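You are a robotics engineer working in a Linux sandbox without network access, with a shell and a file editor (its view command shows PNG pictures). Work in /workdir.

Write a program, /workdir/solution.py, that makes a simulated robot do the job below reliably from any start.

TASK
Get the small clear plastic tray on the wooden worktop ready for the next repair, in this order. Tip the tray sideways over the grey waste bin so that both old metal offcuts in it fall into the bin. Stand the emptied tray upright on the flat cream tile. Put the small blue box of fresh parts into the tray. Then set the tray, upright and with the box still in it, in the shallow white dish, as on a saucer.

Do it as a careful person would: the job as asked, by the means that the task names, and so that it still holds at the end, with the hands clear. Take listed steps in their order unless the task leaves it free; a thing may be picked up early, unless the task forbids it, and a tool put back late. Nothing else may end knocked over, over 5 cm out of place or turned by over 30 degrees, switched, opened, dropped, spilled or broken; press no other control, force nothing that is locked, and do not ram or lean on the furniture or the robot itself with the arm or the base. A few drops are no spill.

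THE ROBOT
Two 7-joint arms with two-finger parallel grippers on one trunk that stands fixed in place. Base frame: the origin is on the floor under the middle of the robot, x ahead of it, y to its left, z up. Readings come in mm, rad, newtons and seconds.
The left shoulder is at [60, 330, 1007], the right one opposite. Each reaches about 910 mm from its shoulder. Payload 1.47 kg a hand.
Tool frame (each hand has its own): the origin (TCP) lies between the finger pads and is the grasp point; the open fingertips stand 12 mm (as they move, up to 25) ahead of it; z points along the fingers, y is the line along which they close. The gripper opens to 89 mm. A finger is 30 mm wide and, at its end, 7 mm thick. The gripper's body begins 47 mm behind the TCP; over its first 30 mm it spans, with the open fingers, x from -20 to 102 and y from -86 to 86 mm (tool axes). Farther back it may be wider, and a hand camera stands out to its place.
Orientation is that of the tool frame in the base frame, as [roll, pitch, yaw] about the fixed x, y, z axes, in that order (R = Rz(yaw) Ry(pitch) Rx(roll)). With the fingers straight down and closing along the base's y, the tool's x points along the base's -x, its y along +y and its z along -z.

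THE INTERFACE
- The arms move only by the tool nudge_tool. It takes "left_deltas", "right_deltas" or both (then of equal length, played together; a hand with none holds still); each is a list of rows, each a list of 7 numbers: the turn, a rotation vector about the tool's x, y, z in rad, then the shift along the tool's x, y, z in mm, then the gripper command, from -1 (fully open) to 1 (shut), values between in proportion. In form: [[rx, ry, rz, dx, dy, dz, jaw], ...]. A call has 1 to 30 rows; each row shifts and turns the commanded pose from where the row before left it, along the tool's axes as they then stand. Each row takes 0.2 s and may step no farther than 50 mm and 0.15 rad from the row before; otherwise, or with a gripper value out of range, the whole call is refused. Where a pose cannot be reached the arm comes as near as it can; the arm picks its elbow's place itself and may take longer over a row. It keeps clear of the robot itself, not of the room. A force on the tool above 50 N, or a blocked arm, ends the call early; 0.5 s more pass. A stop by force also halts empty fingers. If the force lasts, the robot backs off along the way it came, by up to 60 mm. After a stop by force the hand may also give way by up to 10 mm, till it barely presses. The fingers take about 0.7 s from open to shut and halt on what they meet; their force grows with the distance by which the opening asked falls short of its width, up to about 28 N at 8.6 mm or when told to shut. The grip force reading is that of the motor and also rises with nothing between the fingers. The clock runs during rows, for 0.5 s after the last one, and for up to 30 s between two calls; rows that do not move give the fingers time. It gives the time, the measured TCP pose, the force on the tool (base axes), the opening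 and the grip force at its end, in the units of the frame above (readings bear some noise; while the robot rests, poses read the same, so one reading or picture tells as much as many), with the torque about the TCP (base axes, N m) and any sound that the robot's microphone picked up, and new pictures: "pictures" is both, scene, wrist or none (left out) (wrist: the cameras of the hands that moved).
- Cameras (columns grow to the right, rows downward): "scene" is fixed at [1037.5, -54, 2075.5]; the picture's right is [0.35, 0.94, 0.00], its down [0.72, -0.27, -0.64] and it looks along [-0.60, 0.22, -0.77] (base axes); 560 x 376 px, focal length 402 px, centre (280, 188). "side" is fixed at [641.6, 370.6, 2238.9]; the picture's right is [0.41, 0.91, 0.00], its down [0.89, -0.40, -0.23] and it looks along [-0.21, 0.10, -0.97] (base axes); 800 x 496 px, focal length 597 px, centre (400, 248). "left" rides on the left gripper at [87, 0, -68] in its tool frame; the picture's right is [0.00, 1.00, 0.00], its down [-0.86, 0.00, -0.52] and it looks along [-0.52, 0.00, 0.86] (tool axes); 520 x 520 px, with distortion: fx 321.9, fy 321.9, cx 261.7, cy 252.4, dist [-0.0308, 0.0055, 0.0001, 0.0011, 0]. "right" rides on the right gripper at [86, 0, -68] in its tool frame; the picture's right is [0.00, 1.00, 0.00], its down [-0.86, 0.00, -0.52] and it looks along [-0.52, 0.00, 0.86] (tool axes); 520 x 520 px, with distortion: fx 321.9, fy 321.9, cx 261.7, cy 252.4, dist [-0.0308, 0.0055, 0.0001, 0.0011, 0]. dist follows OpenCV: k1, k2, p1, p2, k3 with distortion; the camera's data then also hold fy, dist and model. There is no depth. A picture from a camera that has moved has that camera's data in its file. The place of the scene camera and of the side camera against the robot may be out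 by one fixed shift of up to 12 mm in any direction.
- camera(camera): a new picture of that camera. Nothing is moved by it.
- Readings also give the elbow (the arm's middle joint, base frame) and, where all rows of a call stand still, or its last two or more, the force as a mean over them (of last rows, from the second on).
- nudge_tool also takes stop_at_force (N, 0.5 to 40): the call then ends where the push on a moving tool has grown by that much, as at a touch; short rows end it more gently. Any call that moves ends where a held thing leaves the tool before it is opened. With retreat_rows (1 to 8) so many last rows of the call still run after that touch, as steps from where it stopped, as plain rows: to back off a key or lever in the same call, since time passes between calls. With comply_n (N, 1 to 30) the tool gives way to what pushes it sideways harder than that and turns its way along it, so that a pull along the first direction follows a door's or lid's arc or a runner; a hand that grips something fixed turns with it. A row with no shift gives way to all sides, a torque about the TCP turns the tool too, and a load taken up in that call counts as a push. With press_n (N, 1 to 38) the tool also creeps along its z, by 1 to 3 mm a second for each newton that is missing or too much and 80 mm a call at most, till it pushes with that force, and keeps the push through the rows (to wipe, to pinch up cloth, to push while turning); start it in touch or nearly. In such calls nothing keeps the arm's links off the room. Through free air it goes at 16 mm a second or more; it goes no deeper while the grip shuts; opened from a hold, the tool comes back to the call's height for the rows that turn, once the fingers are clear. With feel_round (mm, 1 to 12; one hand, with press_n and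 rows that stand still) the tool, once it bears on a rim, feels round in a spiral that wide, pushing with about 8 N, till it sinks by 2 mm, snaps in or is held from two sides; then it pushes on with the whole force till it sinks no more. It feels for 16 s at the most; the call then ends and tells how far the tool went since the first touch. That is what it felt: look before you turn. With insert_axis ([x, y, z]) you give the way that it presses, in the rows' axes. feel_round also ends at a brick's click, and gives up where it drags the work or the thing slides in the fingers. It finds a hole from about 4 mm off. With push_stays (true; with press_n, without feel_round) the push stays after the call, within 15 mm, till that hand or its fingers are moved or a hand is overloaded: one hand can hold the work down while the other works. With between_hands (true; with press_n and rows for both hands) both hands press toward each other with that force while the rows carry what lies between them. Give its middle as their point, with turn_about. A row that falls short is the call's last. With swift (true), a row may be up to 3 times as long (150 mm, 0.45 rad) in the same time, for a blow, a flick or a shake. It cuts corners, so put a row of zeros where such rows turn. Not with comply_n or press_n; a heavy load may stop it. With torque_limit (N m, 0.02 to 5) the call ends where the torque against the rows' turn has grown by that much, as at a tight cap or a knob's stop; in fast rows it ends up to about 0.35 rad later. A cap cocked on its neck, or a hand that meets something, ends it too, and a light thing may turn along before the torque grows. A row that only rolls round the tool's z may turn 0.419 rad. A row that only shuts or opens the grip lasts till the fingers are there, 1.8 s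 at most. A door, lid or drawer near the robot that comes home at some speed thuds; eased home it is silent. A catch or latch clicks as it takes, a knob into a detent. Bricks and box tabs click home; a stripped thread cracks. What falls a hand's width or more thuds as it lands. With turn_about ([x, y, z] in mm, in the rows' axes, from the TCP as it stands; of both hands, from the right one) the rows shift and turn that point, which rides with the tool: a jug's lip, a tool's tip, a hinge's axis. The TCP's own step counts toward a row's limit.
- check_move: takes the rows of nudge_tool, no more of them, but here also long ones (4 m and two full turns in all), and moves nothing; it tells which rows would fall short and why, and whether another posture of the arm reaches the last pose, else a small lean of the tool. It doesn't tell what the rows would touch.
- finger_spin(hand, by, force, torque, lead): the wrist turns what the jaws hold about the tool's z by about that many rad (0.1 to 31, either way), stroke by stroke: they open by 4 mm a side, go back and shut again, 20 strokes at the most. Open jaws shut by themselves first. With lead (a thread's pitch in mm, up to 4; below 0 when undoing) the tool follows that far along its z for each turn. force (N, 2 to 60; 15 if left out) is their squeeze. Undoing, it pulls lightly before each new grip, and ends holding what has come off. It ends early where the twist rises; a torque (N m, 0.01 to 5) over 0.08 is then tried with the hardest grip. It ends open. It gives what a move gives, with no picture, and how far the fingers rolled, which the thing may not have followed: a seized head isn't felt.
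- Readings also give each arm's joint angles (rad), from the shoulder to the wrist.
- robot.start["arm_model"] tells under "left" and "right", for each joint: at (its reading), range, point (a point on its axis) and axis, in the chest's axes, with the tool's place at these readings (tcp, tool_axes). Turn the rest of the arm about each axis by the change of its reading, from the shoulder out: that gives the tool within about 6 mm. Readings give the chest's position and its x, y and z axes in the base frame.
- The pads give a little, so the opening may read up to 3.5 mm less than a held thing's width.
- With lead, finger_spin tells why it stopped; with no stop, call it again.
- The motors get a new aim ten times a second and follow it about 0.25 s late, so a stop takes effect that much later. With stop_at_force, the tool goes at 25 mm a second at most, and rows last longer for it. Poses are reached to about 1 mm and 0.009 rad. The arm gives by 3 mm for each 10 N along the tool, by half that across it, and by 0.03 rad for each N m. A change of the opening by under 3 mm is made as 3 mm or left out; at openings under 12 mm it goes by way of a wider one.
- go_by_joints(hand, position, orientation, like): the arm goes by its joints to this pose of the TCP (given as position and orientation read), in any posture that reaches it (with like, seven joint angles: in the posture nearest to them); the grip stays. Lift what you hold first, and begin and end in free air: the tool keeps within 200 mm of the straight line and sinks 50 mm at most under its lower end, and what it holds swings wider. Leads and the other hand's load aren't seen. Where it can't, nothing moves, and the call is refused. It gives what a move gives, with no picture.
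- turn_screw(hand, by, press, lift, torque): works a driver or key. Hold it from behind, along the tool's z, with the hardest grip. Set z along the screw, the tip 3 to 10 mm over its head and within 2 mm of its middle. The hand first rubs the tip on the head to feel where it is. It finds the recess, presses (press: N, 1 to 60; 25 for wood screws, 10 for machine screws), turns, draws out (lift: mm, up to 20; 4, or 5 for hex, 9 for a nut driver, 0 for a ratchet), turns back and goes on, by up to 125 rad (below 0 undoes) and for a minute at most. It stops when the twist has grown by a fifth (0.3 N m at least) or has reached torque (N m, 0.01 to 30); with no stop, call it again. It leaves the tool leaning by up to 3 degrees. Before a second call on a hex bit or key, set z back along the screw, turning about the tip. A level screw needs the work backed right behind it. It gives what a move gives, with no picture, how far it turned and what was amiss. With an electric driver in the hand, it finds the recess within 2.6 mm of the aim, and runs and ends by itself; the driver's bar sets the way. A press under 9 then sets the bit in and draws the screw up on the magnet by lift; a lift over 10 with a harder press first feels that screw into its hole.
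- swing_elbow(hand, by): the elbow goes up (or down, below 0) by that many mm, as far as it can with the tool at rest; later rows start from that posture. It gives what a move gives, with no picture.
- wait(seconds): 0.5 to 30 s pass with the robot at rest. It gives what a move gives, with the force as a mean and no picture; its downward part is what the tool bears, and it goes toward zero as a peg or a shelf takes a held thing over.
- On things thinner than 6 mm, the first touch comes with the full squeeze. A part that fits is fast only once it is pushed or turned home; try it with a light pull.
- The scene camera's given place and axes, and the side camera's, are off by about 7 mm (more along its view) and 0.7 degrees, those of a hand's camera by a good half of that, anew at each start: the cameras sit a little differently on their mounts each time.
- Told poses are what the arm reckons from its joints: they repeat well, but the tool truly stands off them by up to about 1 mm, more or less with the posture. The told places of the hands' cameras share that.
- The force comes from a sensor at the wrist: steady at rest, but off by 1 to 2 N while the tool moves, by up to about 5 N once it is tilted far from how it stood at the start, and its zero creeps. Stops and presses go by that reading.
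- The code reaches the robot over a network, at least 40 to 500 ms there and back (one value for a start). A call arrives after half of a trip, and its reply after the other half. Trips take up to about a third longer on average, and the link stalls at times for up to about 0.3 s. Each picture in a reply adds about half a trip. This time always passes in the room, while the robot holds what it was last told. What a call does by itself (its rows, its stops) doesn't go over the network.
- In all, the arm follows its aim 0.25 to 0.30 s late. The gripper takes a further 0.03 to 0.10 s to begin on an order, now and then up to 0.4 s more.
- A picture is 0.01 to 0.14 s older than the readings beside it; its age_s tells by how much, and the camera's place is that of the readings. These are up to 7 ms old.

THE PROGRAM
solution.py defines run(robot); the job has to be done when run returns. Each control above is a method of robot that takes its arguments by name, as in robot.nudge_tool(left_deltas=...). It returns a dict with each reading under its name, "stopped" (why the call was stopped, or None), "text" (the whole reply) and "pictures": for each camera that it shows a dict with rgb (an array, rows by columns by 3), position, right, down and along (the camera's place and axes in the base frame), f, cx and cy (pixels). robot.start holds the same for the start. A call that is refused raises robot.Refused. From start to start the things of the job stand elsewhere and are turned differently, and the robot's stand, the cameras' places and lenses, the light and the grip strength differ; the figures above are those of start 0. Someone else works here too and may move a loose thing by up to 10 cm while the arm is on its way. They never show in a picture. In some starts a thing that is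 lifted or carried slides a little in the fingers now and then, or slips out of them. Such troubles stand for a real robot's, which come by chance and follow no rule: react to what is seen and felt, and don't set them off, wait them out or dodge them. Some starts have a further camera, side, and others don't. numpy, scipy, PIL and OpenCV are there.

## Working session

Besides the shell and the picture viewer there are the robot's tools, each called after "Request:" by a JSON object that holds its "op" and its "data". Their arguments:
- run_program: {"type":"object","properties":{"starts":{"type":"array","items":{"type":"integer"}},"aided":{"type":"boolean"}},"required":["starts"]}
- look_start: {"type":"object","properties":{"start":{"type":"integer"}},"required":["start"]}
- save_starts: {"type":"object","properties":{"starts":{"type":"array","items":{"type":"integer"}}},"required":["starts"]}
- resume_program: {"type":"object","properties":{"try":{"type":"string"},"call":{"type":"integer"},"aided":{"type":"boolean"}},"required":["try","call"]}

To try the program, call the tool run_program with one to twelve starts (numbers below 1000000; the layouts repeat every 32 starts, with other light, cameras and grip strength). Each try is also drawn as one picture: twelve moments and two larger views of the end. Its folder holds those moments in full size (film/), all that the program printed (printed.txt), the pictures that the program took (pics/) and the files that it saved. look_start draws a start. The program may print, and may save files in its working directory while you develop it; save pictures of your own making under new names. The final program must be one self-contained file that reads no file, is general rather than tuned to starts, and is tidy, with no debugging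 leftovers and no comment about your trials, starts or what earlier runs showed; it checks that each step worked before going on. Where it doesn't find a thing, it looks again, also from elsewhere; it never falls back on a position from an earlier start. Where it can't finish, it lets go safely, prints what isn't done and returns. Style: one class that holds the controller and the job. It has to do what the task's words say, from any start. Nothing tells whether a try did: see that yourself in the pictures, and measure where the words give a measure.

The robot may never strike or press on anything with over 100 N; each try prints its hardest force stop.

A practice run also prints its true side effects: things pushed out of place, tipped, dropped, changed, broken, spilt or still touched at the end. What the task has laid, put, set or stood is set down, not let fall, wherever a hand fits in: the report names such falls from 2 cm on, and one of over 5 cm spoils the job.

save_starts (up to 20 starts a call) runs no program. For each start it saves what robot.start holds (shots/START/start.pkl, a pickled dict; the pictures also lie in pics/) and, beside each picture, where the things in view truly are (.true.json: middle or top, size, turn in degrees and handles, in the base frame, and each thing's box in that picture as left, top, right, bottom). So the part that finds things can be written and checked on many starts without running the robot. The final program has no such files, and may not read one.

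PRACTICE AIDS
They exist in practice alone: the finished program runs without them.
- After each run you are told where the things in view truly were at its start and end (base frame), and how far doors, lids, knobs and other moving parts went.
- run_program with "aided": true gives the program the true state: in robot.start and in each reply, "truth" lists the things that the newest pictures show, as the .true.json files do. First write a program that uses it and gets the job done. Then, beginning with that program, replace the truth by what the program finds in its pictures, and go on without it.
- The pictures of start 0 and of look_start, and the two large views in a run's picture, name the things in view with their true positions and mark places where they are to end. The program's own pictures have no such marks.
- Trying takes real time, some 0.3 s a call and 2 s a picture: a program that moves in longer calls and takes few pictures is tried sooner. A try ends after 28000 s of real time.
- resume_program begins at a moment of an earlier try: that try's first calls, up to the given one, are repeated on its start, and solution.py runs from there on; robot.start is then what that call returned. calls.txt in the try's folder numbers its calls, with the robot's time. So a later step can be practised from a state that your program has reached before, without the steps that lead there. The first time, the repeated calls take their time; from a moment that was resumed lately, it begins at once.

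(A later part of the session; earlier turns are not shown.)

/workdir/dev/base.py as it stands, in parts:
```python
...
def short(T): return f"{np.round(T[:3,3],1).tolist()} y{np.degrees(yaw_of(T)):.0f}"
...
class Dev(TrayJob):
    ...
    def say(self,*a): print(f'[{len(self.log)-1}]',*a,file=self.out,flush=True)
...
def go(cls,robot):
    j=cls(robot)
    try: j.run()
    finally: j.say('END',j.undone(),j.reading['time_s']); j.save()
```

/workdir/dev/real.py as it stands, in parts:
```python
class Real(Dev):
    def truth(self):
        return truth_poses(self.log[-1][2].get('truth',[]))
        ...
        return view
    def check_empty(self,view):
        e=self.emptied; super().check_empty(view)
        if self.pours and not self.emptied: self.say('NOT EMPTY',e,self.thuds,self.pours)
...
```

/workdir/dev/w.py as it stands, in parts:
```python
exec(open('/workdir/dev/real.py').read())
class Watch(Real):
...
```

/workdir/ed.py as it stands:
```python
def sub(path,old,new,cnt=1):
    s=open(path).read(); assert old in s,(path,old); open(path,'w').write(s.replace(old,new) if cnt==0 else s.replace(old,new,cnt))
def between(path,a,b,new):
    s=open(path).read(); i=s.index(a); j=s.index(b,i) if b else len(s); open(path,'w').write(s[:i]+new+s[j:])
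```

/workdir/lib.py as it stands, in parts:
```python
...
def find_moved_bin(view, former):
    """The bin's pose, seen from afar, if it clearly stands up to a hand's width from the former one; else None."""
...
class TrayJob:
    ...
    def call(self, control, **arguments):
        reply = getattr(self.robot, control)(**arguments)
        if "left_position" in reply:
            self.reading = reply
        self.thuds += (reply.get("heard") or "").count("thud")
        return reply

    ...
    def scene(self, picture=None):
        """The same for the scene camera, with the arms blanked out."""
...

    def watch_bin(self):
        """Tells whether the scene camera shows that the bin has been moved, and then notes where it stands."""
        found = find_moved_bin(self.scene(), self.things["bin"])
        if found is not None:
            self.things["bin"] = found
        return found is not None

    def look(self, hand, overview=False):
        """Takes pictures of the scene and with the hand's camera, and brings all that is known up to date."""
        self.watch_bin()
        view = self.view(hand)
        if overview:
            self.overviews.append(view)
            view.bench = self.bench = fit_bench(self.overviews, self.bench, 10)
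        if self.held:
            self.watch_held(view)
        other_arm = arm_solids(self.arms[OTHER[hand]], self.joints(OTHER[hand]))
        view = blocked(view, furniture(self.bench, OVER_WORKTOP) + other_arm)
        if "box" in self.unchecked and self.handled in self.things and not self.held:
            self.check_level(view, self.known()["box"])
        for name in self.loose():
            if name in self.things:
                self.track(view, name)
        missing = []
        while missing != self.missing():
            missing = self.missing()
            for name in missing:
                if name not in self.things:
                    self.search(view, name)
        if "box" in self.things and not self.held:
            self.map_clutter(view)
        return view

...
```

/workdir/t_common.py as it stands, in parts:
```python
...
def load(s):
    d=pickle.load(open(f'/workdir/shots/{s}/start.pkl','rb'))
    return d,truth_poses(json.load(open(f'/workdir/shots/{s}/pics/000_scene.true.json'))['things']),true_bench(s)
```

View /workdir/view/m.png

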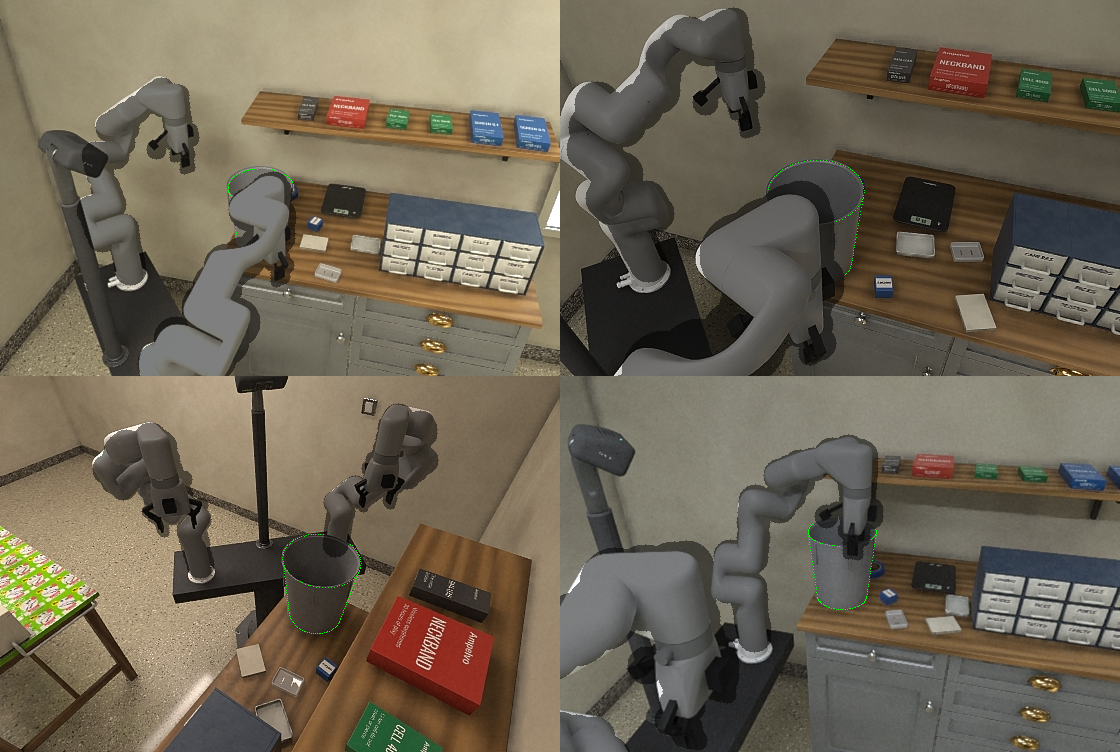

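```bash
cd /workdir && python - <<'E'
from ed import *
between('src/55_look.py','    def watch_bin(self):','    def look(self','''    def watch_bin(self):
        """Tells whether the scene camera shows that the bin has been moved, and then notes where it comes to stand."""
        found = find_moved_bin(self.scene(), self.things["bin"])
        if found is not None:
            self.call("wait", seconds=2)
            found = find_moved_bin(self.scene(), self.things["bin"])
        if found is not None:
            self.things["bin"] = found
        return found is not None

''')
sub('dev/real.py','''    def check_empty(self,view):''','''    def watch_bin(self):
        b=self.things['bin']; m=super().watch_bin()
        if m: self.say('BIN MOVED',short(b),'->',short(self.things['bin']),'true',short(self.truth().get('bin',np.eye(4))))
        return m
    def check_empty(self,view):''')
E
cat > dev/r94.py <<'E'
exec(open('/workdir/dev/real.py').read())
def run(robot):
    old=pickle.load(open('/workdir/runs/031_start94/log.pkl','rb'))[0][2]; now=robot.start
    class R:
        start=old; Refused=robot.Refused
        def __getattr__(s,k): return getattr(robot,k)
    class J(Real):
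        def survey(s):
            super().survey(); s.reading=now; s.look('right',overview=True)
    go(J,R())
E
sh build.sh r94; awk 'length>120' lib.py
```

```text
(no output)
```

Request:
{"op": "resume_program", "data": {"try": "030_start94", "call": 5, "aided": true}}

```text
start 94: the program ran to its end; ended at 207 s after 139 calls; force stops 0; side effects: none; picture: runs/040_start94/film.png
truly, at the start (base frame, mm): screw tray middle [752.0, -114.0, 904.0], turned 16.0 degrees; waste bin middle [513.0, -21.0, 1030.0], turned 168.0 degrees; metal offcut middle [747.0, -99.0, 900.0], turned 16.0 degrees; ceramic soldering tile middle [718.0, -272.0, 901.0], turned 10.0 degrees; motors box middle [838.0, -22.0, 912.0], turned -132.0 degrees; screw tray top [752.0, -114.0, 899.0], turned 16.0 degrees; parts dish middle [876.0, -148.0, 903.0], turned 38.0 degrees; cable box middle [831.0, 173.0, 1337.0], turned -42.0 degrees
truly, at the end (base frame, mm): screw tray middle [872.0, -151.0, 908.0], turned 129.0 degrees; waste bin middle [594.0, -4.0, 1030.0], turned 168.0 degrees; metal offcut middle [560.0, -13.0, 900.0], turned -147.0 degrees; ceramic soldering tile middle [718.0, -272.0, 901.0], turned 10.0 degrees; motors box middle [863.0, -157.0, 920.0], turned -139.0 degrees; screw tray top [872.0, -151.0, 903.0], turned 129.0 degrees; parts dish middle [876.0, -148.0, 903.0], turned 38.0 degrees; cable box middle [831.0, 173.0, 1337.0], turned -42.0 degrees
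truly, parts that move: cameras drawer slides from 0 (shut) to 130 (open) mm: 0 at the start, 0 to 0 on the way, 0 at the end; motors drawer slides from 0 (shut) to 130 (open) mm: 0 at the start, 0 to 0 on the way, 0 at the end; shields drawer slides from 0 (shut) to 130 (open) mm: 0 at the start, 0 to 0 on the way, 0 at the end; kitchen scale tare button slides from 0 (shut) to 2 (open) mm: -0 at the start, -0 to -0 on the way, -0 at the end; boards drawer slides from 0 (shut) to 130 (open) mm: 0 at the start, 0 to 0 on the way, 0 at the end; grey cupboard drawer slides from 0 (shut) to 475 (open) mm: 0 at the start, 0 to 0 on the way, 0 at the end; picks drawer slides from 0 (shut) to 130 (open) mm: 0 at the start, 0 to 0 on the way, 0 at the end; tested drawer slides from 0 (shut) to 130 (open) mm: 0 at the start, 0 to 0 on the way, 0 at the end
The job is done.
```

```bash
cd /workdir; ls; cat build.sh; wc -l src/*.py lib.py solution.py final_c9.py; ls runs 2>/dev/null | tail -20
```

```text
bench_est.pkl
build.sh
cam_true.pkl
d.sh
dev
devbase.py
dump.py
ed.py
empty.pkl
exp1.py
exp2.py
exp3.py
final_c9.py
fing_D.npy
kin.py
lib.py
mont.py
moved.pkl
moved_old.pkl
peekstate.py
pics
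pinch.pkl
rows.pkl
rows2.pkl
rows3.pkl
rows4.pkl
runs
shots
solution.py
src
src_c8a
src_c9a
src_c9b
start0
t_aslant.py
t_bench.py
t_bin.py
t_binerr.py
t_bintrack.py
t_blue.py
t_boxcal.py
t_calls.py
t_carry.py
t_common.py
t_data.py
t_dbg.py
t_dbg2.py
t_dbg3.py
t_empty.py
t_empty2.py
t_fing.py
t_first.py
t_fit.py
t_held.py
t_held2.py
t_held3.py
t_high.py
t_hold.py
t_host.py
t_lab.py
t_lean.py
t_look.py
t_m.py
t_moved.py
t_moved2.py
t_none.py
t_off.py
t_off2.py
t_perch.py
t_pics.py
t_pinch.py
t_plan.py
t_poured.py
t_prof.py
t_pv.py
t_replay.py
t_robust.py
t_rot.py
t_scene0.py
t_scene1.py
t_search.py
t_slides.py
t_tile.py
t_tint.py
t_watch.py
t_wdata.py
t_width.py
t_wshow.py
view
vis.py
watch.pkl
watch_res.npy
cd /workdir; cat src/[0-9]*.py > lib.py
if [ -n "$1" ]; then cat lib.py dev/base.py dev/$1.py > solution.py; fi
   183 src/10_head.py
   547 src/20_arm.py
   232 src/30_see.py
   345 src/32_find.py
    94 src/40_steps.py
   246 src/50_job.py
   229 src/55_look.py
   222 src/60_run.py
  2098 lib.py
  2182 solution.py
  2032 final_c9.py
  8410 total
031_start104
031_start94
032_start94
033_start94
034_start94
035_start94
036_start94
037_start94
038_start104
039_start0
039_start11
039_start18
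039_start24
039_start4
039_start41
039_start53
039_start66
039_start77
039_start94
040_start94
```

```bash
cd /workdir; sh build.sh; cp lib.py solution.py; sed -n 1,740p lib.py
```

```text
"""Empty the parts tray into the bin, stand it on the tile, put the box in it and set it in the dish.

The bench, the bin and the four small things are found by fitting their edges to the pictures. Each
round looks at how they stand, plans the move that is due for whichever hand does it best, makes it
and looks again, so that a thing that has been moved, has slid or has fallen is simply taken anew.

Lengths are in mm and angles in rad. A pose is a 4 x 4 matrix. A thing's own frame lies in the
middle of its foot, with x along its longer side and z upward.
"""
import itertools
from types import SimpleNamespace

import cv2
import numpy as np
from scipy.spatial.transform import Rotation

HANDS = ("left", "right")
OTHER = {"left": "right", "right": "left"}
UP = np.array([0.0, 0.0, 1.0])

# The things of the job: outer sizes, and the wall, floor and corner radius of the two that are hollow.
SIZE = {"dish": (110, 80, 16), "tile": (100, 76, 12), "tray": (85, 60, 18), "box": (47, 47, 34)}
HOLLOW = ("tray", "dish")
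WALL, FLOOR, CORNER = 3.0, 4.0, 6.0
# Heights are known better than places, so the fingers may pass this much nearer to a level surface.
SKIM = 1.5
BIN_HEIGHT, BIN_FOOT, BIN_RIM = 270.0, 95.0, 120.0

# The workbench, as lower and upper corners in its own frame: from the front corner of the
# worktop, x along the front edge and y toward the wall.
WORKTOP_Z = 895.0
WORK_MIDDLE = np.array([420.0, 180.0, 0.0])
FURNITURE = {
    "worktop": ((0, 0, -30), (1500, 620, 0)),
    "cupboard": ((0, 0, -895), (1500, 620, -30)),
    "wall": ((-1500, 620, -895), (1500, 700, 1500)),
    "shelf": ((0, 360, 400), (1500, 620, 427)),
    "stock": ((180, 385, 427), (1500, 620, 485)),
    "cabinet": ((581, 117, 0), (1090, 300, 230)),
    "handles": ((612, 85, 0), (1060, 117, 205)),
}
OVER_WORKTOP = ("cabinet", "handles", "shelf")
# Other things on the worktop are mapped in cells of this size, and taken to be this high.
CELL, CLUTTER_HEIGHT = 4, 26.0
# The robot's own plate, mast and head, in the base frame.
STAND = (((-130, -450, 600), (150, 450, 750)), ((-100, -40, 750), (-20, 40, 1480)), ((-140, -90, 1450), (60, 90, 1700)))


# ---------------------------------------------------------------------------------- geometry

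def pose(position=(0, 0, 0), turn=(0, 0, 0)):
    """Poses from positions and rotation vectors; both may be stacked."""
    position, turn = np.broadcast_arrays(np.asarray(position, float), np.asarray(turn, float))
    result = np.zeros(position.shape[:-1] + (4, 4))
    turns = Rotation.from_rotvec(turn.reshape(-1, 3).copy()).as_matrix()
    result[..., :3, :3] = turns.reshape(position.shape + (3,))
    result[..., :3, 3] = position
    result[..., 3, 3] = 1
    return result


def upright(position, yaw):
    return pose(position, np.multiply.outer(yaw, UP))


def inverse(frame):
    return np.linalg.inv(frame)


def transform(frame, points):
    return np.asarray(points, float) @ np.swapaxes(frame[..., :3, :3], -1, -2) + frame[..., None, :3, 3]


def shifted(frame, offset):
    return pose(offset) @ frame


def turned(frame, turn):
    """The pose turned about its own origin by a rotation vector in base axes."""
    result = pose(turn=turn) @ frame
    result[..., :3, 3] = frame[..., :3, 3]
    return result


def yaw_of(frame):
    return np.arctan2(frame[..., 1, 0], frame[..., 0, 0])


def lean_of(frame):
    return np.arccos(np.clip(frame[..., 2, 2], -1, 1))


def wrap(angle, period=2 * np.pi):
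    return (angle + period / 2) % period - period / 2


def length(vectors):
    return np.linalg.norm(vectors, axis=-1)


def difference(start, end):
    """The shift and the rotation vector, in base axes, that lead from one pose to another."""
    turn = end[..., :3, :3] @ np.swapaxes(start[..., :3, :3], -1, -2)
    vector = Rotation.from_matrix(turn.reshape(-1, 3, 3)).as_rotvec().reshape(turn.shape[:-1])
    return end[..., :3, 3] - start[..., :3, 3], vector


def partway(start, end, share):
    shift, turn = difference(start, end)
    return shifted(turned(start, share * turn), share * shift)


def near(first, second, shift, turn):
    offset, vector = difference(first, second)
    return length(offset) < shift and length(vector) < turn


def grid(*axes):
    return np.stack(np.meshgrid(*axes, indexing="ij"), -1).reshape(-1, len(axes))


def solid(frame, low, high, kind="block"):
    """A block, an open-topped block ("hollow") or the bin's cone ("bin"), between two corners."""
    low, high = np.asarray(low, float), np.asarray(high, float)
    centre = frame @ pose((low + high) / 2)
    return SimpleNamespace(frame=centre, back=inverse(centre), half=(high - low) / 2, kind=kind)


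def thing_solid(name, frame):
    if name == "bin":
        return solid(frame, (-BIN_RIM, -BIN_RIM, 0), (BIN_RIM, BIN_RIM, BIN_HEIGHT), "bin")
    x, y, z = SIZE[name]
    return solid(frame, (-x / 2, -y / 2, 0), (x / 2, y / 2, z), "hollow" if name in HOLLOW else "block")


def distance(solids, points):
    """The distance of each point from the nearest solid; negative within one."""
    flat = np.ascontiguousarray(np.reshape(points, (-1, 3)).T, np.float32)
    nearest = np.full(flat.shape[1], 1e4, np.float32)
    for body in solids:
        back, half = body.back.astype(np.float32), body.half.astype(np.float32)
        local = back[:3, :3] @ flat + back[:3, 3:]
        beyond = np.abs(local) - half[:, None]
        if body.kind == "map":
            cells = np.clip(local[:2] / CELL + 0.5, 0, np.array(body.field.shape)[:, None] - 1).astype(int)
            beyond = np.stack([body.field[cells[0], cells[1]], beyond[2]])
        if body.kind == "bin":
            flare = np.clip(local[2] / half[2] + 1, 0, 2) * (BIN_RIM - BIN_FOOT) / 2
            beyond = np.stack([np.abs(np.hypot(local[0], local[1]) - BIN_FOOT - flare + 5) - 5, beyond[2]])
        gap = np.sqrt((np.maximum(beyond, 0) ** 2).sum(0)) + np.minimum(beyond.max(0), 0)
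        if body.kind == "hollow":
            above_floor = local[2] + half[2] - FLOOR + SKIM
            from_wall = np.hypot(np.maximum(-beyond[:2].max(0) - WALL, 0), np.maximum(beyond[2], 0))
            inside = beyond[:2].max(0) < -WALL
            gap = np.where(inside, np.minimum(above_floor, from_wall), gap)
        np.minimum(nearest, gap, out=nearest)
    return nearest.reshape(np.shape(points)[:-1])


def entry(low, high, start, rays):
    """How far along each ray it enters the block between two corners; infinite where it misses."""
    enter, leave = 0, np.inf
    for axis in range(3):
        rate = 1 / (rays[..., axis] + 1e-9)
        first, second = (low[axis] - start[..., axis]) * rate, (high[axis] - start[..., axis]) * rate
        enter, leave = np.maximum(enter, np.minimum(first, second)), np.minimum(leave, np.maximum(first, second))
    return np.where(enter < leave, enter, np.inf)


def hidden(solids, eye, points):
    """Which points a solid hides from the eye."""
    result = np.zeros(np.shape(points)[:-1], bool)
    for body in solids:
        start = transform(body.back, [eye])[0]
        rays = transform(body.back, points) - start
        if body.kind == "bin":
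            for share in np.linspace(0, 1, 12):
                along = ((2 * share - 1) * body.half[2] - start[2]) / (rays[..., 2] + 1e-9)
                radius = length(start[:2] + along[..., None] * rays[..., :2])
                result |= (radius < BIN_FOOT + share * (BIN_RIM - BIN_FOOT) + 5) & (along > 0) & (along < 0.99)
        else:
            result |= entry(-body.half, body.half, start, rays) < 1 - 2 / length(rays)
    return result


# ----------------------------------------------------------------------------- arm and hand

GAP_OPEN = 88.8
# Chains of spheres over the right arm's links, from the shoulder with all joints at zero:
# (joint that carries it, radius, points). The left arm is its mirror image.
LINKS = (
    (0, 52, ((0, 0, -200), (0, 0, 0))),
    (1, 45, ((0, 75, 0), (0, 75, 110), (0, 0, 110), (0, 0, 180))),
    (2, 44, ((20, 15, 230), (52, 35, 293), (52, -60, 293))),
    (3, 44, ((15, -70, 335), (-25, -72, 378), (-25, 0, 378), (-25, 0, 480))),
    (4, 39, ((-25, -25, 515), (-25, -55, 560), (-25, -52, 635))),
    (5, 41, ((-25, 15, 635), (-101, 0, 632), (-101, 0, 700))),
    (5, 38, ((-60, 3, 655), (-60, 3, 656))),
    (5, 25, ((-118, 0, 618), (-118, 0, 619))),
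)
# Spheres (x, y, z, radius) over the hand's body and camera, in the tool frame.
PALM = np.array([(90, 0, -78, 21), (60, 0, -103, 9), (-37, 0, -89, 22), (-37, 0, -107, 22), (0, 0, -165, 39),
                 (5, 0, -69, 25)] + [(x, side * y, z, radius) for side in (-1, 1) for x, y, z, radius in (
                     (5, 27, -70, 25), (-10, 40, -57, 10), (20, 40, -57, 10), (2, 18, -100, 33),
                     (0, 11, -133, 37), (0, 45, -158, 12))], float)
# Spheres over a finger, from the middle of its pad's end.
FINGER = np.array([(x, 3.5, -3, 3.5) for x in (-12, 0, 12)]
                  + [(x, 6, z, 6) for x in (-9.5, 9.5) for z in (-14, -26, -38)] + [(0, 6, -50, 13)], float)
# Joint ranges narrower than the arm's own keep it off the stretched and the folded postures.
EASY_LOW = np.array([-2.9, -1.6, -2.9, 0.35, -2.9, -1.3, -2.9])
EASY_HIGH = np.array([2.9, 1.6, 2.9, 2.52, 2.9, 2.7, 2.9])


def fingertip(gap):
    """How far the fingertips stand ahead of the TCP: the fingers swing on 55 mm links."""
    return np.sqrt(55 ** 2 - (gap / 2 - 9) ** 2) - 30


def hand_spheres(gaps):
    """Spheres (x, y, z, radius) over the whole hand in the tool frame, for each of the finger gaps."""
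    gaps = np.asarray(gaps, float)
    finger = FINGER + np.column_stack([0 * gaps, gaps / 2, fingertip(gaps), 0 * gaps])[:, None]
    known = (0, 13, 45, 71, 89)
    knuckle = np.column_stack([0 * gaps, np.interp(gaps, known, (43, 50, 62, 71, 76)),
                               np.interp(gaps, known, (-43, -44, -48, -57, -65)), 0 * gaps + 10])[:, None]
    finger = np.concatenate([finger, knuckle, (knuckle + finger[:, -1:]) / 2], 1)
    return np.concatenate([np.tile(PALM, (len(gaps), 1, 1)), finger, finger * (1, -1, 1, 1)], 1)


def hand_solids(tool, gap):
    """Blocks around what the hand's camera sees of the hand."""
    tip, blocks = fingertip(gap), [((-20, -55, -150), (31, 55, -45))]
    for low, high in (((-16.5, gap / 2 - 1, tip - 50), (16.5, gap / 2 + 14, tip + 1.5)),
                      ((-14, gap / 2 - 6, -85), (14, gap / 2 + 45, tip - 40))):
        blocks += [(low, high), ((low[0], -high[1], low[2]), (high[0], -low[1], high[2]))]
    return [solid(tool, *block) for block in blocks]


def tool_pose(reading, hand):
    return pose(reading[hand + "_position"], Rotation.from_euler("xyz", reading[hand + "_orientation"]).as_rotvec())


def camera_pose(picture):
    axes = np.column_stack([picture["right"], picture["down"], picture["along"]])
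    return pose(picture["position"], Rotation.from_matrix(axes).as_rotvec())


def make_arm(start, hand):
    """The arm's joint axes, tool and body spheres in the base frame, with all joints at zero."""
    model = start["arm_model"][hand]
    chest = pose(start["chest position"])
    chest[:3, :3] = np.transpose(start["chest axes"])
    axes = np.array(model["axis"]) @ chest[:3, :3].T
    arm = SimpleNamespace(hand=hand, axes=axes / length(axes)[:, None], points=transform(chest, model["point"]))
    undo = link_poses(arm, -np.array([model["at"]]))[0]
    arm.axes = (undo[:, :3, :3] @ arm.axes[..., None])[..., 0]
    arm.points = transform(undo, arm.points[:, None])[:, 0]
    tool_turn = Rotation.from_matrix(np.transpose(model["tool_axes"])).as_rotvec()
    arm.tool = undo[6] @ chest @ pose(model["tcp"], tool_turn)
    mirror = (1, -1 if hand == "left" else 1, 1)
    spheres = []
    for joint, radius, chain in LINKS:
        chain = np.array(chain) * mirror + arm.points[0]
        spheres.append((joint, *chain[0], radius))
        for first, last in zip(chain, chain[1:]):
            number = int(round(length(last - first) / 42))
            spheres += [(joint, *point, radius) for point in np.linspace(first, last, number + 1)[1:]]
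    spheres = np.array(spheres)
    arm.carrier, arm.centres, arm.radii = spheres[:, 0].astype(int), spheres[:, 1:4], spheres[:, 4]
    arm.rest = np.array(start[hand + "_joint angles"])
    arm.visited = [arm.rest]
    arm.camera = inverse(tool_pose(start, hand)) @ camera_pose(start["pictures"][hand])
    return arm


def link_poses(arm, joints):
    """For each posture, the motions that take the seven links there from where they are with all joints at zero."""
    links = np.zeros((len(joints), 7, 4, 4))
    cross = np.cross(np.eye(3), arm.axes[:, None])
    sine, cosine = np.sin(joints)[..., None, None], np.cos(joints)[..., None, None]
    links[..., :3, :3] = np.eye(3) + sine * cross + (1 - cosine) * (cross @ cross)
    links[..., :3, 3] = arm.points - (links[..., :3, :3] * arm.points[:, None]).sum(-1)
    links[..., 3, 3] = 1
    for joint in range(1, 7):
        links[:, joint] = links[:, joint - 1] @ links[:, joint]
    return links


def arm_centres(arm, links):
    return np.concatenate([transform(links[:, joint], arm.centres[arm.carrier == joint]) for joint in range(6)], 1)


def same_posture(arm, first, second):
    centres = arm_centres(arm, link_poses(arm, np.array([first, second])))
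    return length(centres[0] - centres[1]).max() < 35 and np.abs(first - second)[4:].max() < 0.5


def solve_joints(arm, goals, joints, rounds):
    """Least joint motion toward the tool poses, as the arm itself moves; and which were reached."""
    for last in np.arange(rounds + 1) == rounds:
        links = link_poses(arm, joints)
        tools = links[:, 6] @ arm.tool
        twist = np.cross(tools[:, :3, :3], goals[..., :3, :3], axis=-2).sum(-1) / 2
        error = np.concatenate([(goals[..., :3, 3] - tools[:, :3, 3]) / 300, twist], 1)
        if last:
            facing = (tools[:, :3, :3] * goals[..., :3, :3]).sum((1, 2)) > 2
            return joints, facing & (length(error) < 0.004)
        axes = (links[..., :3, :3] * arm.axes[:, None]).sum(-1)
        pivots = (links[..., :3, :3] * arm.points[:, None]).sum(-1) + links[..., :3, 3]
        columns = np.concatenate([np.cross(axes, tools[:, None, :3, 3] - pivots) / 300, axes], 2)
        damping = np.eye(6) * (1e-4 + 0.02 * length(error) ** 2)[:, None, None]
        step = (columns @ np.linalg.solve(np.swapaxes(columns, 1, 2) @ columns + damping, error[..., None]))[..., 0]
        step *= np.minimum(1, 0.5 / (np.abs(step).max(1, keepdims=True) + 1e-9))
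        joints = np.clip(joints + step, EASY_LOW, EASY_HIGH)


def rows_through(start, goals, step):
    """Rows without their gripper command that lead through the poses, starting and ending gently."""
    poses = np.array([start, *goals])
    shifts, turns = difference(poses[:-1], poses[1:])
    marks = np.concatenate([[0], np.cumsum(np.maximum(length(shifts), 300 * length(turns)) / step + 1e-6)])
    speeds = np.ones(int(marks[-1]) + 2)
    speeds[[0, -1]] = 0.5
    places = np.concatenate([[0], np.cumsum(speeds)]) * marks[-1] / speeds.sum()
< truncated lines 325-469 >
...traight to their goal poses, as they stand there.

    What is held should stay over the worktop, where a fall does least harm.
    """
    goals = np.broadcast_to(goals, plans["tool"].shape)
    shift, turn = difference(plans["tool"], goals)
    steps = np.ceil(np.maximum(length(shift) / 22, length(turn) / 0.1) + 1e-6)
    joints, worst, risk = plans["joints"].copy(), np.zeros(count(plans)), np.zeros(count(plans))
    alive = np.ones(count(plans), bool)
    for step in itertools.count(1):
        on = np.flatnonzero(alive & (steps >= step))
        if not len(on):
            break
        share = (step / steps[on])[:, None]
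        tools = shifted(turned(plans["tool"][on], share * turn[on]), share * shift[on])
        moved, reached = solve_joints(arm, tools, joints[on], 3)
        space = room(arm, world, moved, plans["gap"][on], plans["grip"][on], held)
        jump = np.abs(moved - joints[on]).max(1)
        worst[on] = np.maximum(worst[on], strain(moved, space) + 3 * ramp(jump, 0.15, 0.4))
        alive[on], joints[on] = reached & (space > world.least) & (jump < 0.4), moved
        if held:
            x, y, _ = transform(inverse(world.bench), tools[:, :3, 3]).T
            risk[on] += 0.25 * ramp(np.minimum(x, y), 45, -15)
    cost = plans["cost"] + np.maximum(worst - plans["worst"], 0) + 0.1 * worst + 0.02 * steps + risk
    worst = np.maximum(worst, plans["worst"])
    path = np.concatenate([plans["path"], goals[:, None]], 1)
    return choose({**plans, "joints": joints, "tool": goals, "cost": cost, "worst": worst, "path": path}, alive)


def travel(arm, world, plans, key, held):
    """The plans that can reach the poses in their field key, over a point that their first four knobs set."""
    shift, turn = difference(plans["tool"], plans[key])
    knobs = plans["knobs"]
    share = np.clip(0.5 - shift[:, 2:] / 400 + 0.5 * knobs[:, :1], 0, 1)
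    offset = share * shift + 110 * knobs[:, 1:4] * np.abs(knobs[:, 1:4])
    rise = 70 * knobs[:, 3] ** 3
    offset[:, 2] = np.maximum(shift[:, 2], 0) + rise
    plans = {**plans, "cost": plans["cost"] + HEIGHT_COST * np.maximum(rise, 0)}
    plans = follow(arm, world, plans, shifted(turned(plans["tool"], share * turn), offset), held)
    return follow(arm, world, plans, plans[key], held)


def grips_for(name, pour):
    """Tool poses on a thing, and their gaps.

    The tool leans within the plane of the gripped faces. A thing is taken across its width or,
    if it is hollow, by pinching a wall.
    """
    x, y, _ = SIZE[name]
    holds = []
    for turn in range(4):
        heading, width = turn * np.pi / 2, (y, x)[turn % 2]
        if width < 70:
            ahead = np.array([np.cos(heading), np.sin(heading)])
            holds += [(heading, -back * ahead, width, gap, cost) for back, gap, cost in SPANS["pour" if pour else name]]
        if name in HOLLOW:
            wall = np.array([-np.sin(heading), np.cos(heading)]) * (width - WALL) / 2
            holds += [(heading, side * wall, WALL, 16, 3) for side in (-1, 1)]
    rows = []
    for (heading, place, width, gap, cost), lean in itertools.product(holds, np.radians(np.arange(-20, 71, 10))):
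        grip = upright((*place, 0), heading) @ pose(turn=(0, -lean, 0)) @ pose(turn=(np.pi, 0, 0))
        contact = (-15 * np.clip(lean / 0.5, -1, 1), 0, fingertip(width) - 5)
        grip[:2, 3] -= (grip[:3, :3] @ contact)[:2]
        tips = FLOOR + 1.5 if width == WALL else TIPS[name]
        grip[2, 3] = tips + fingertip(width) * np.cos(lean) + 15 * abs(np.sin(lean))
        rows.append((grip, width, gap, cost + (lean - 0.45) ** 2 + (lean < -0.1)))
    grips, widths, gaps, costs = (np.array(column, float) for column in zip(*rows))
    return {"grip": grips, "width": widths, "gap": gaps, "cost": costs}


def twisted(grips, skews, widths):
    """The grips turned about the upright through their fingertips."""
    tips = grips @ pose(np.multiply.outer(fingertip(widths) - 5, UP))
    return turned(tips, np.multiply.outer(skews, UP)) @ inverse(tips) @ grips


def drawn_back(tools, back):
    return tools @ pose(np.multiply.outer(-back, UP))


def skewed(grips, skews):
    """Each grip at each of these angles to the thing. Closing takes up most of a small angle."""
    grips = repeat(grips, len(skews))
    skews, pinched = np.resize(skews, count(grips)), grips["width"] == WALL
    small = np.abs(skews) < 0.5
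    grips["open"] = twisted(grips["grip"], skews, grips["width"])
    grips["grip"] = twisted(grips["grip"], skews * np.where(small, 0.35, 1) * ~pinched, grips["width"])
    grips["gap"] = np.clip(grips["width"] + 14 + 30 * np.abs(skews), grips["gap"], 86)
    grips["cost"], grips["kind"] = grips["cost"] + 8 * np.abs(skews), np.arange(len(skews))
    return choose(grips, small | ~pinched)


def room_to_open(world, tools, widths):
    return np.minimum(hand_room(world, tools, widths), hand_room(world, tools, widths + RELEASE))


def plan_ends(arm, world, plans, spots):
    """Each plan with each of the spots, (pose, cost), at which its hand could let the thing go."""
    plans = repeat(plans, len(spots) * len(DROPS))
    plans["spot"], drops = np.arange(count(plans)) // len(DROPS) % len(spots), np.resize(DROPS, count(plans))
    frames, costs = (np.array(column)[plans["spot"]] for column in zip(*spots))
    plans["place"], plans["end"] = frames, shifted(frames @ plans["grip"], np.outer(drops, UP))
    fits = in_range(arm, plans["end"])
    fits[fits] = room_to_open(world, plans["end"][fits], plans["width"][fits]) > world.least
    plans["cost"] = plans["cost"] + costs + drops / 5
    return choose(plans, fits & ~((drops > 0) & np.roll(fits, 1)))


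def in_sight(arm, tools, points):
    """Which of the points the hand's camera has in its picture, clear of the open fingers."""
    local = transform(inverse(tools), points)
    ahead = transform(inverse(arm.camera), local)
    framed = (np.abs(ahead[..., :2]).max(-1) < 0.7 * ahead[..., 2]) & (length(ahead) < 600)
    return framed & ~hidden(hand_solids(np.eye(4), GAP_OPEN), arm.camera[:3, 3], local)


def in_sight_past(arm, tools, points, grips, held):
    """The same for a hand that holds a thing."""
    x, y, z = SIZE[held]
    eyes = (grips @ arm.camera)[:, None, :3, 3]
    rays = transform(grips @ inverse(tools), points) - eyes
    return in_sight(arm, tools, points) & (entry((-x / 2, -y / 2, 0), (x / 2, y / 2, z), eyes, rays) > 1)


def plan_reach(arm, world, grips, frame, random):
    """Plans that stand at a grip on the thing. Their path leads back out, to where the approach begins."""
    plans = find_postures(arm, world, {**grips, "tool": frame @ grips["open"]}, random)
    plans = repeat(promising(plans, 150, random), 2)
    plans["gripping"] = plans["joints"]
    plans["origin"], plans["back"] = np.arange(count(plans)) // 2, np.resize((90.0, 25.0), count(plans))
    plans["cost"] = plans["cost"] - plans["back"] / 100
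    plans = follow(arm, world, plans, shifted(plans["tool"], ABOVE * UP))
    plans = follow(arm, world, plans, drawn_back(plans["tool"], plans["back"]))
    plans = cheapest(plans, 150, "origin", 1)
    return {**plans, "origin": np.arange(count(plans))}


def plan_lift(arm, world, reaches, step):
    """The same plans with the thing gripped and lifted."""
    plans = {**reaches, "joints": reaches["gripping"], "tool": reaches["path"][:, 0], "gap": reaches["width"],
             "path": reaches["path"][:, :1]}
    plans = follow(arm, world, plans, shifted(plans["tool"], step.lift * UP))
    return follow(arm, world, plans, shifted(plans["tool"], step.lift / 2 * UP), step.name)


def plan_set_down(arm, world, plans, step, spots, random, budget):
    """The plans that can carry the held thing to one of the spots and lower it there.

    They pause on the way, where the thing leaves the camera a view of its place.
    """
    def attempt(plans):
        plans["look"] = plans["above"] = shifted(plans["place"] @ plans["grip"], step.lift * UP)
        if step.host:
            plans["look"] = shifted(plans["above"], (plans["knobs"][:, 4:] + UP) * (80, 80, 50))
            points = transform(plans["place"], grid((-45, 0, 45), (-35, 0, 35), [0]))
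            shown = in_sight_past(arm, plans["look"], points, plans["grip"], step.name)
            rise = plans["look"][:, 2, 3] - np.maximum(plans["tool"], plans["above"])[:, 2, 3]
            plans["cost"] = plans["cost"] + 4 * ramp(shown.mean(1), 0.6, 0) + HEIGHT_COST * np.maximum(rise, 0)
        plans = travel(arm, world, choose(plans, in_range(arm, plans["look"])), "look", step.name)
        for key in ("above", "end"):
            plans = follow(arm, world, plans, plans[key], step.name)
        return plans

    return refine(attempt, promising(plan_ends(arm, world, plans, spots), 2 * budget, random), 7, random, budget)


def plan_pour(arm, world, plans, bin_frame, random, budget):
    """The plans that can bring the tray over the bin, tip it over sideways and right it again.

    Held across its width, it tips toward a corner away from the hand, so that the offcuts fall
    clear of the fingers. A pinched wall is the shallower hold, and costs more.
    """
    def attempt(plans):
        grips, pinched = plans["grip"], plans["width"] < 2 * WALL
        roll, first, last, x, y, rise, lift = plans["knobs"][:, 4:].T
        side = np.where(pinched, -np.sign((grips[:, :2, 3] * grips[:, :2, 1]).sum(1)), np.sign(roll))
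        aside = side * (0.7 + np.abs(roll) * (0.3 + 0.6 * pinched))
        spout = np.arctan2(grips[:, 1, 1], grips[:, 0, 1]) + np.pi / 2 - aside
        lips = np.column_stack([40 * np.cos(spout), 36 * np.sin(spout), 0 * spout + SIZE["tray"][2]])
        tipped = pose(turn=np.outer(POUR_TILTS, (0, 1, 0))) @ (inverse(upright(lips, spout)) @ grips)[:, None]
        first = bearing + 1.1 * first - yaw_of(tipped[:, 0])
        last = bearing + 1.1 * last - np.arctan2(tipped[:, -1, 1, 2], tipped[:, -1, 0, 2])
        share = POUR_TILTS / POUR_TILTS[-1]
        heights = BIN_HEIGHT + np.outer(65 + 30 * lift, 1 - share) + np.outer(90 + 80 * rise, share)
        places = bin_frame[:3, 3] + 25 * np.column_stack([x, y, 0 * x])[:, None] + heights[..., None] * UP
        plans["pour"] = upright(places, first[:, None] + np.outer(wrap(last - first), share)) @ tipped
        plans["level"], full = plans["pour"][:, 0], plans["pour"][:, -1]
        plans["cost"] = plans["cost"] + rise + 0.3 * np.hypot(x, y) + 2.5 * pinched
        plans = choose(plans, in_range(arm, plans["level"]) & in_range(arm, full))
        space = hand_room(world, plans["pour"][:, -1], plans["gap"], plans["grip"], "tray")
        plans = travel(arm, world, choose(plans, space > 2 * world.least), "level", "tray")
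        for stage in (1, 2, 3, 2, 1, 0):
            plans = follow(arm, world, plans, plans["pour"][:, stage], "tray")
        return plans

    bearing = np.arctan2(*(bin_frame[:3, 3] - arm.points[0])[1::-1])
    return refine(attempt, plans, 11, random, budget)


def plan_look(arm, world, points, weights, random):
    """Plans whose camera looks down on the points, cheaper for the weight of those that it shows."""
    number = 250
    targets = random.choice(points, number, p=weights / weights.sum())
    aims = pose(targets, random.normal(0, 0.3, (number, 3)) * (1, 1, 0))
    cameras = aims @ upright((0, 0, 0), random.uniform(-np.pi, np.pi, number)) @ pose(turn=(np.pi - 0.2, 0, 0))
    tools = drawn_back(cameras, random.uniform(280, 480, number)) @ inverse(arm.camera)
    plans = {"tool": tools, "gap": np.full(number, GAP_OPEN), "cost": np.zeros(number)}
    plans = promising(find_postures(arm, world, plans, random), 100, random)
    plans["shown"] = in_sight(arm, plans["tool"], points)
    for shown, camera in zip(plans["shown"], plans["tool"] @ arm.camera):
        shown &= ~hidden(world.tall, camera[:3, 3], points)
    plans["cost"] = plans["cost"] - 20 * plans["shown"] @ weights / weights.sum()
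    return cheapest(plans, 1)


def in_stages(route):
    """Postures along the route, near enough to each other for the arm to keep to it."""
    stages = []
    for first, last in zip(route, route[1:]):
        parts = int(np.ceil(np.abs((last - first) * (1, 1, 1, 1, 0.7, 0.7, 0.5)).max() / 0.5))
        stages += list(np.linspace(first, last, parts + 1)[1:])
    return stages


def plan_route(arm, world, start, goal, gap, random):
    """Postures that lead from start to goal by straight moves of the joints; none if there is no way.

    Free routes are grown from both ends toward earlier and random postures until two of them meet.
    """
    def effort(first, last):
        return np.abs(last - first) @ (1, 1, 0.5, 0.7, 0.3, 0.3, 0.15)

    def clearance(postures):
        return room(arm, world, postures, np.full(len(postures), gap))

    def extend(routes):
        ends = np.array([postures[-1] for _, postures in routes])
        nearest = effort(ends, vias[:, None]).argmin(1)
        space = clearance(np.linspace(ends[nearest], vias, 24, axis=1).reshape(-1, 7)).reshape(len(vias), -1)
        costs = effort(ends[nearest], vias) + ((30 / np.maximum(space, 1)) ** 2).mean(1)
        costs[space.min(1) <= least] = np.inf
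        return [(routes[index][0] + cost, routes[index][1] + [via]) for index, cost, via in zip(nearest, costs, vias)]

    at_start, at_goal = clearance(np.array([start, goal]))
    if at_goal < 0:
        return []
    least = min(2 * world.least, at_start - 2, at_goal - 2)
    outward, homeward, vias = [(0, [start])], [(0, [goal])], goal[None]
    for _ in range(14):
        out, home = extend(outward), extend(homeward)
        best = np.argmin([first[0] + second[0] for first, second in zip(out, home)])
        if out[best][0] + home[best][0] < np.inf:
            return in_stages(out[best][1] + home[best][1][-2::-1])
        outward += [route for route in out if route[0] < np.inf]
        homeward += [route for route in home if route[0] < np.inf]
        between = start + np.clip(random.uniform(-0.3, 1.3, (300, 1)), 0, 1) * (goal - start)
        beside = [random.choice([postures[-1] for _, postures in routes], 100) for routes in (outward, homeward)]
        vias = np.concatenate([between, *beside])
        vias += random.normal((0, -1, 0, 0, 0, 0, 0), 1.2, vias.shape) * random.uniform(0.05, 0.5, (len(vias), 1))
        vias = np.vstack([arm.visited[-60:], random.permutation(np.clip(vias, EASY_LOW, EASY_HIGH))])
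        vias = np.vstack([goal, vias[clearance(vias) > least + world.least][:250]])
    return []


# ---------------------------------------------------------------------------------- pictures

def make_view(picture):
    """A picture as maps of tint (0 on wood, lower toward blue) and log brightness, with its camera."""
    rgb = cv2.GaussianBlur(np.asarray(picture["rgb"], np.float32), (0, 0), 0.8) + 6
    warmth, light = np.log(rgb[..., 0] / rgb[..., 2]), np.log(rgb.mean(2))
    wooden = (warmth > 0.5) & (warmth < 1.1) & (light > 3.5)
    for _ in range(3):
```

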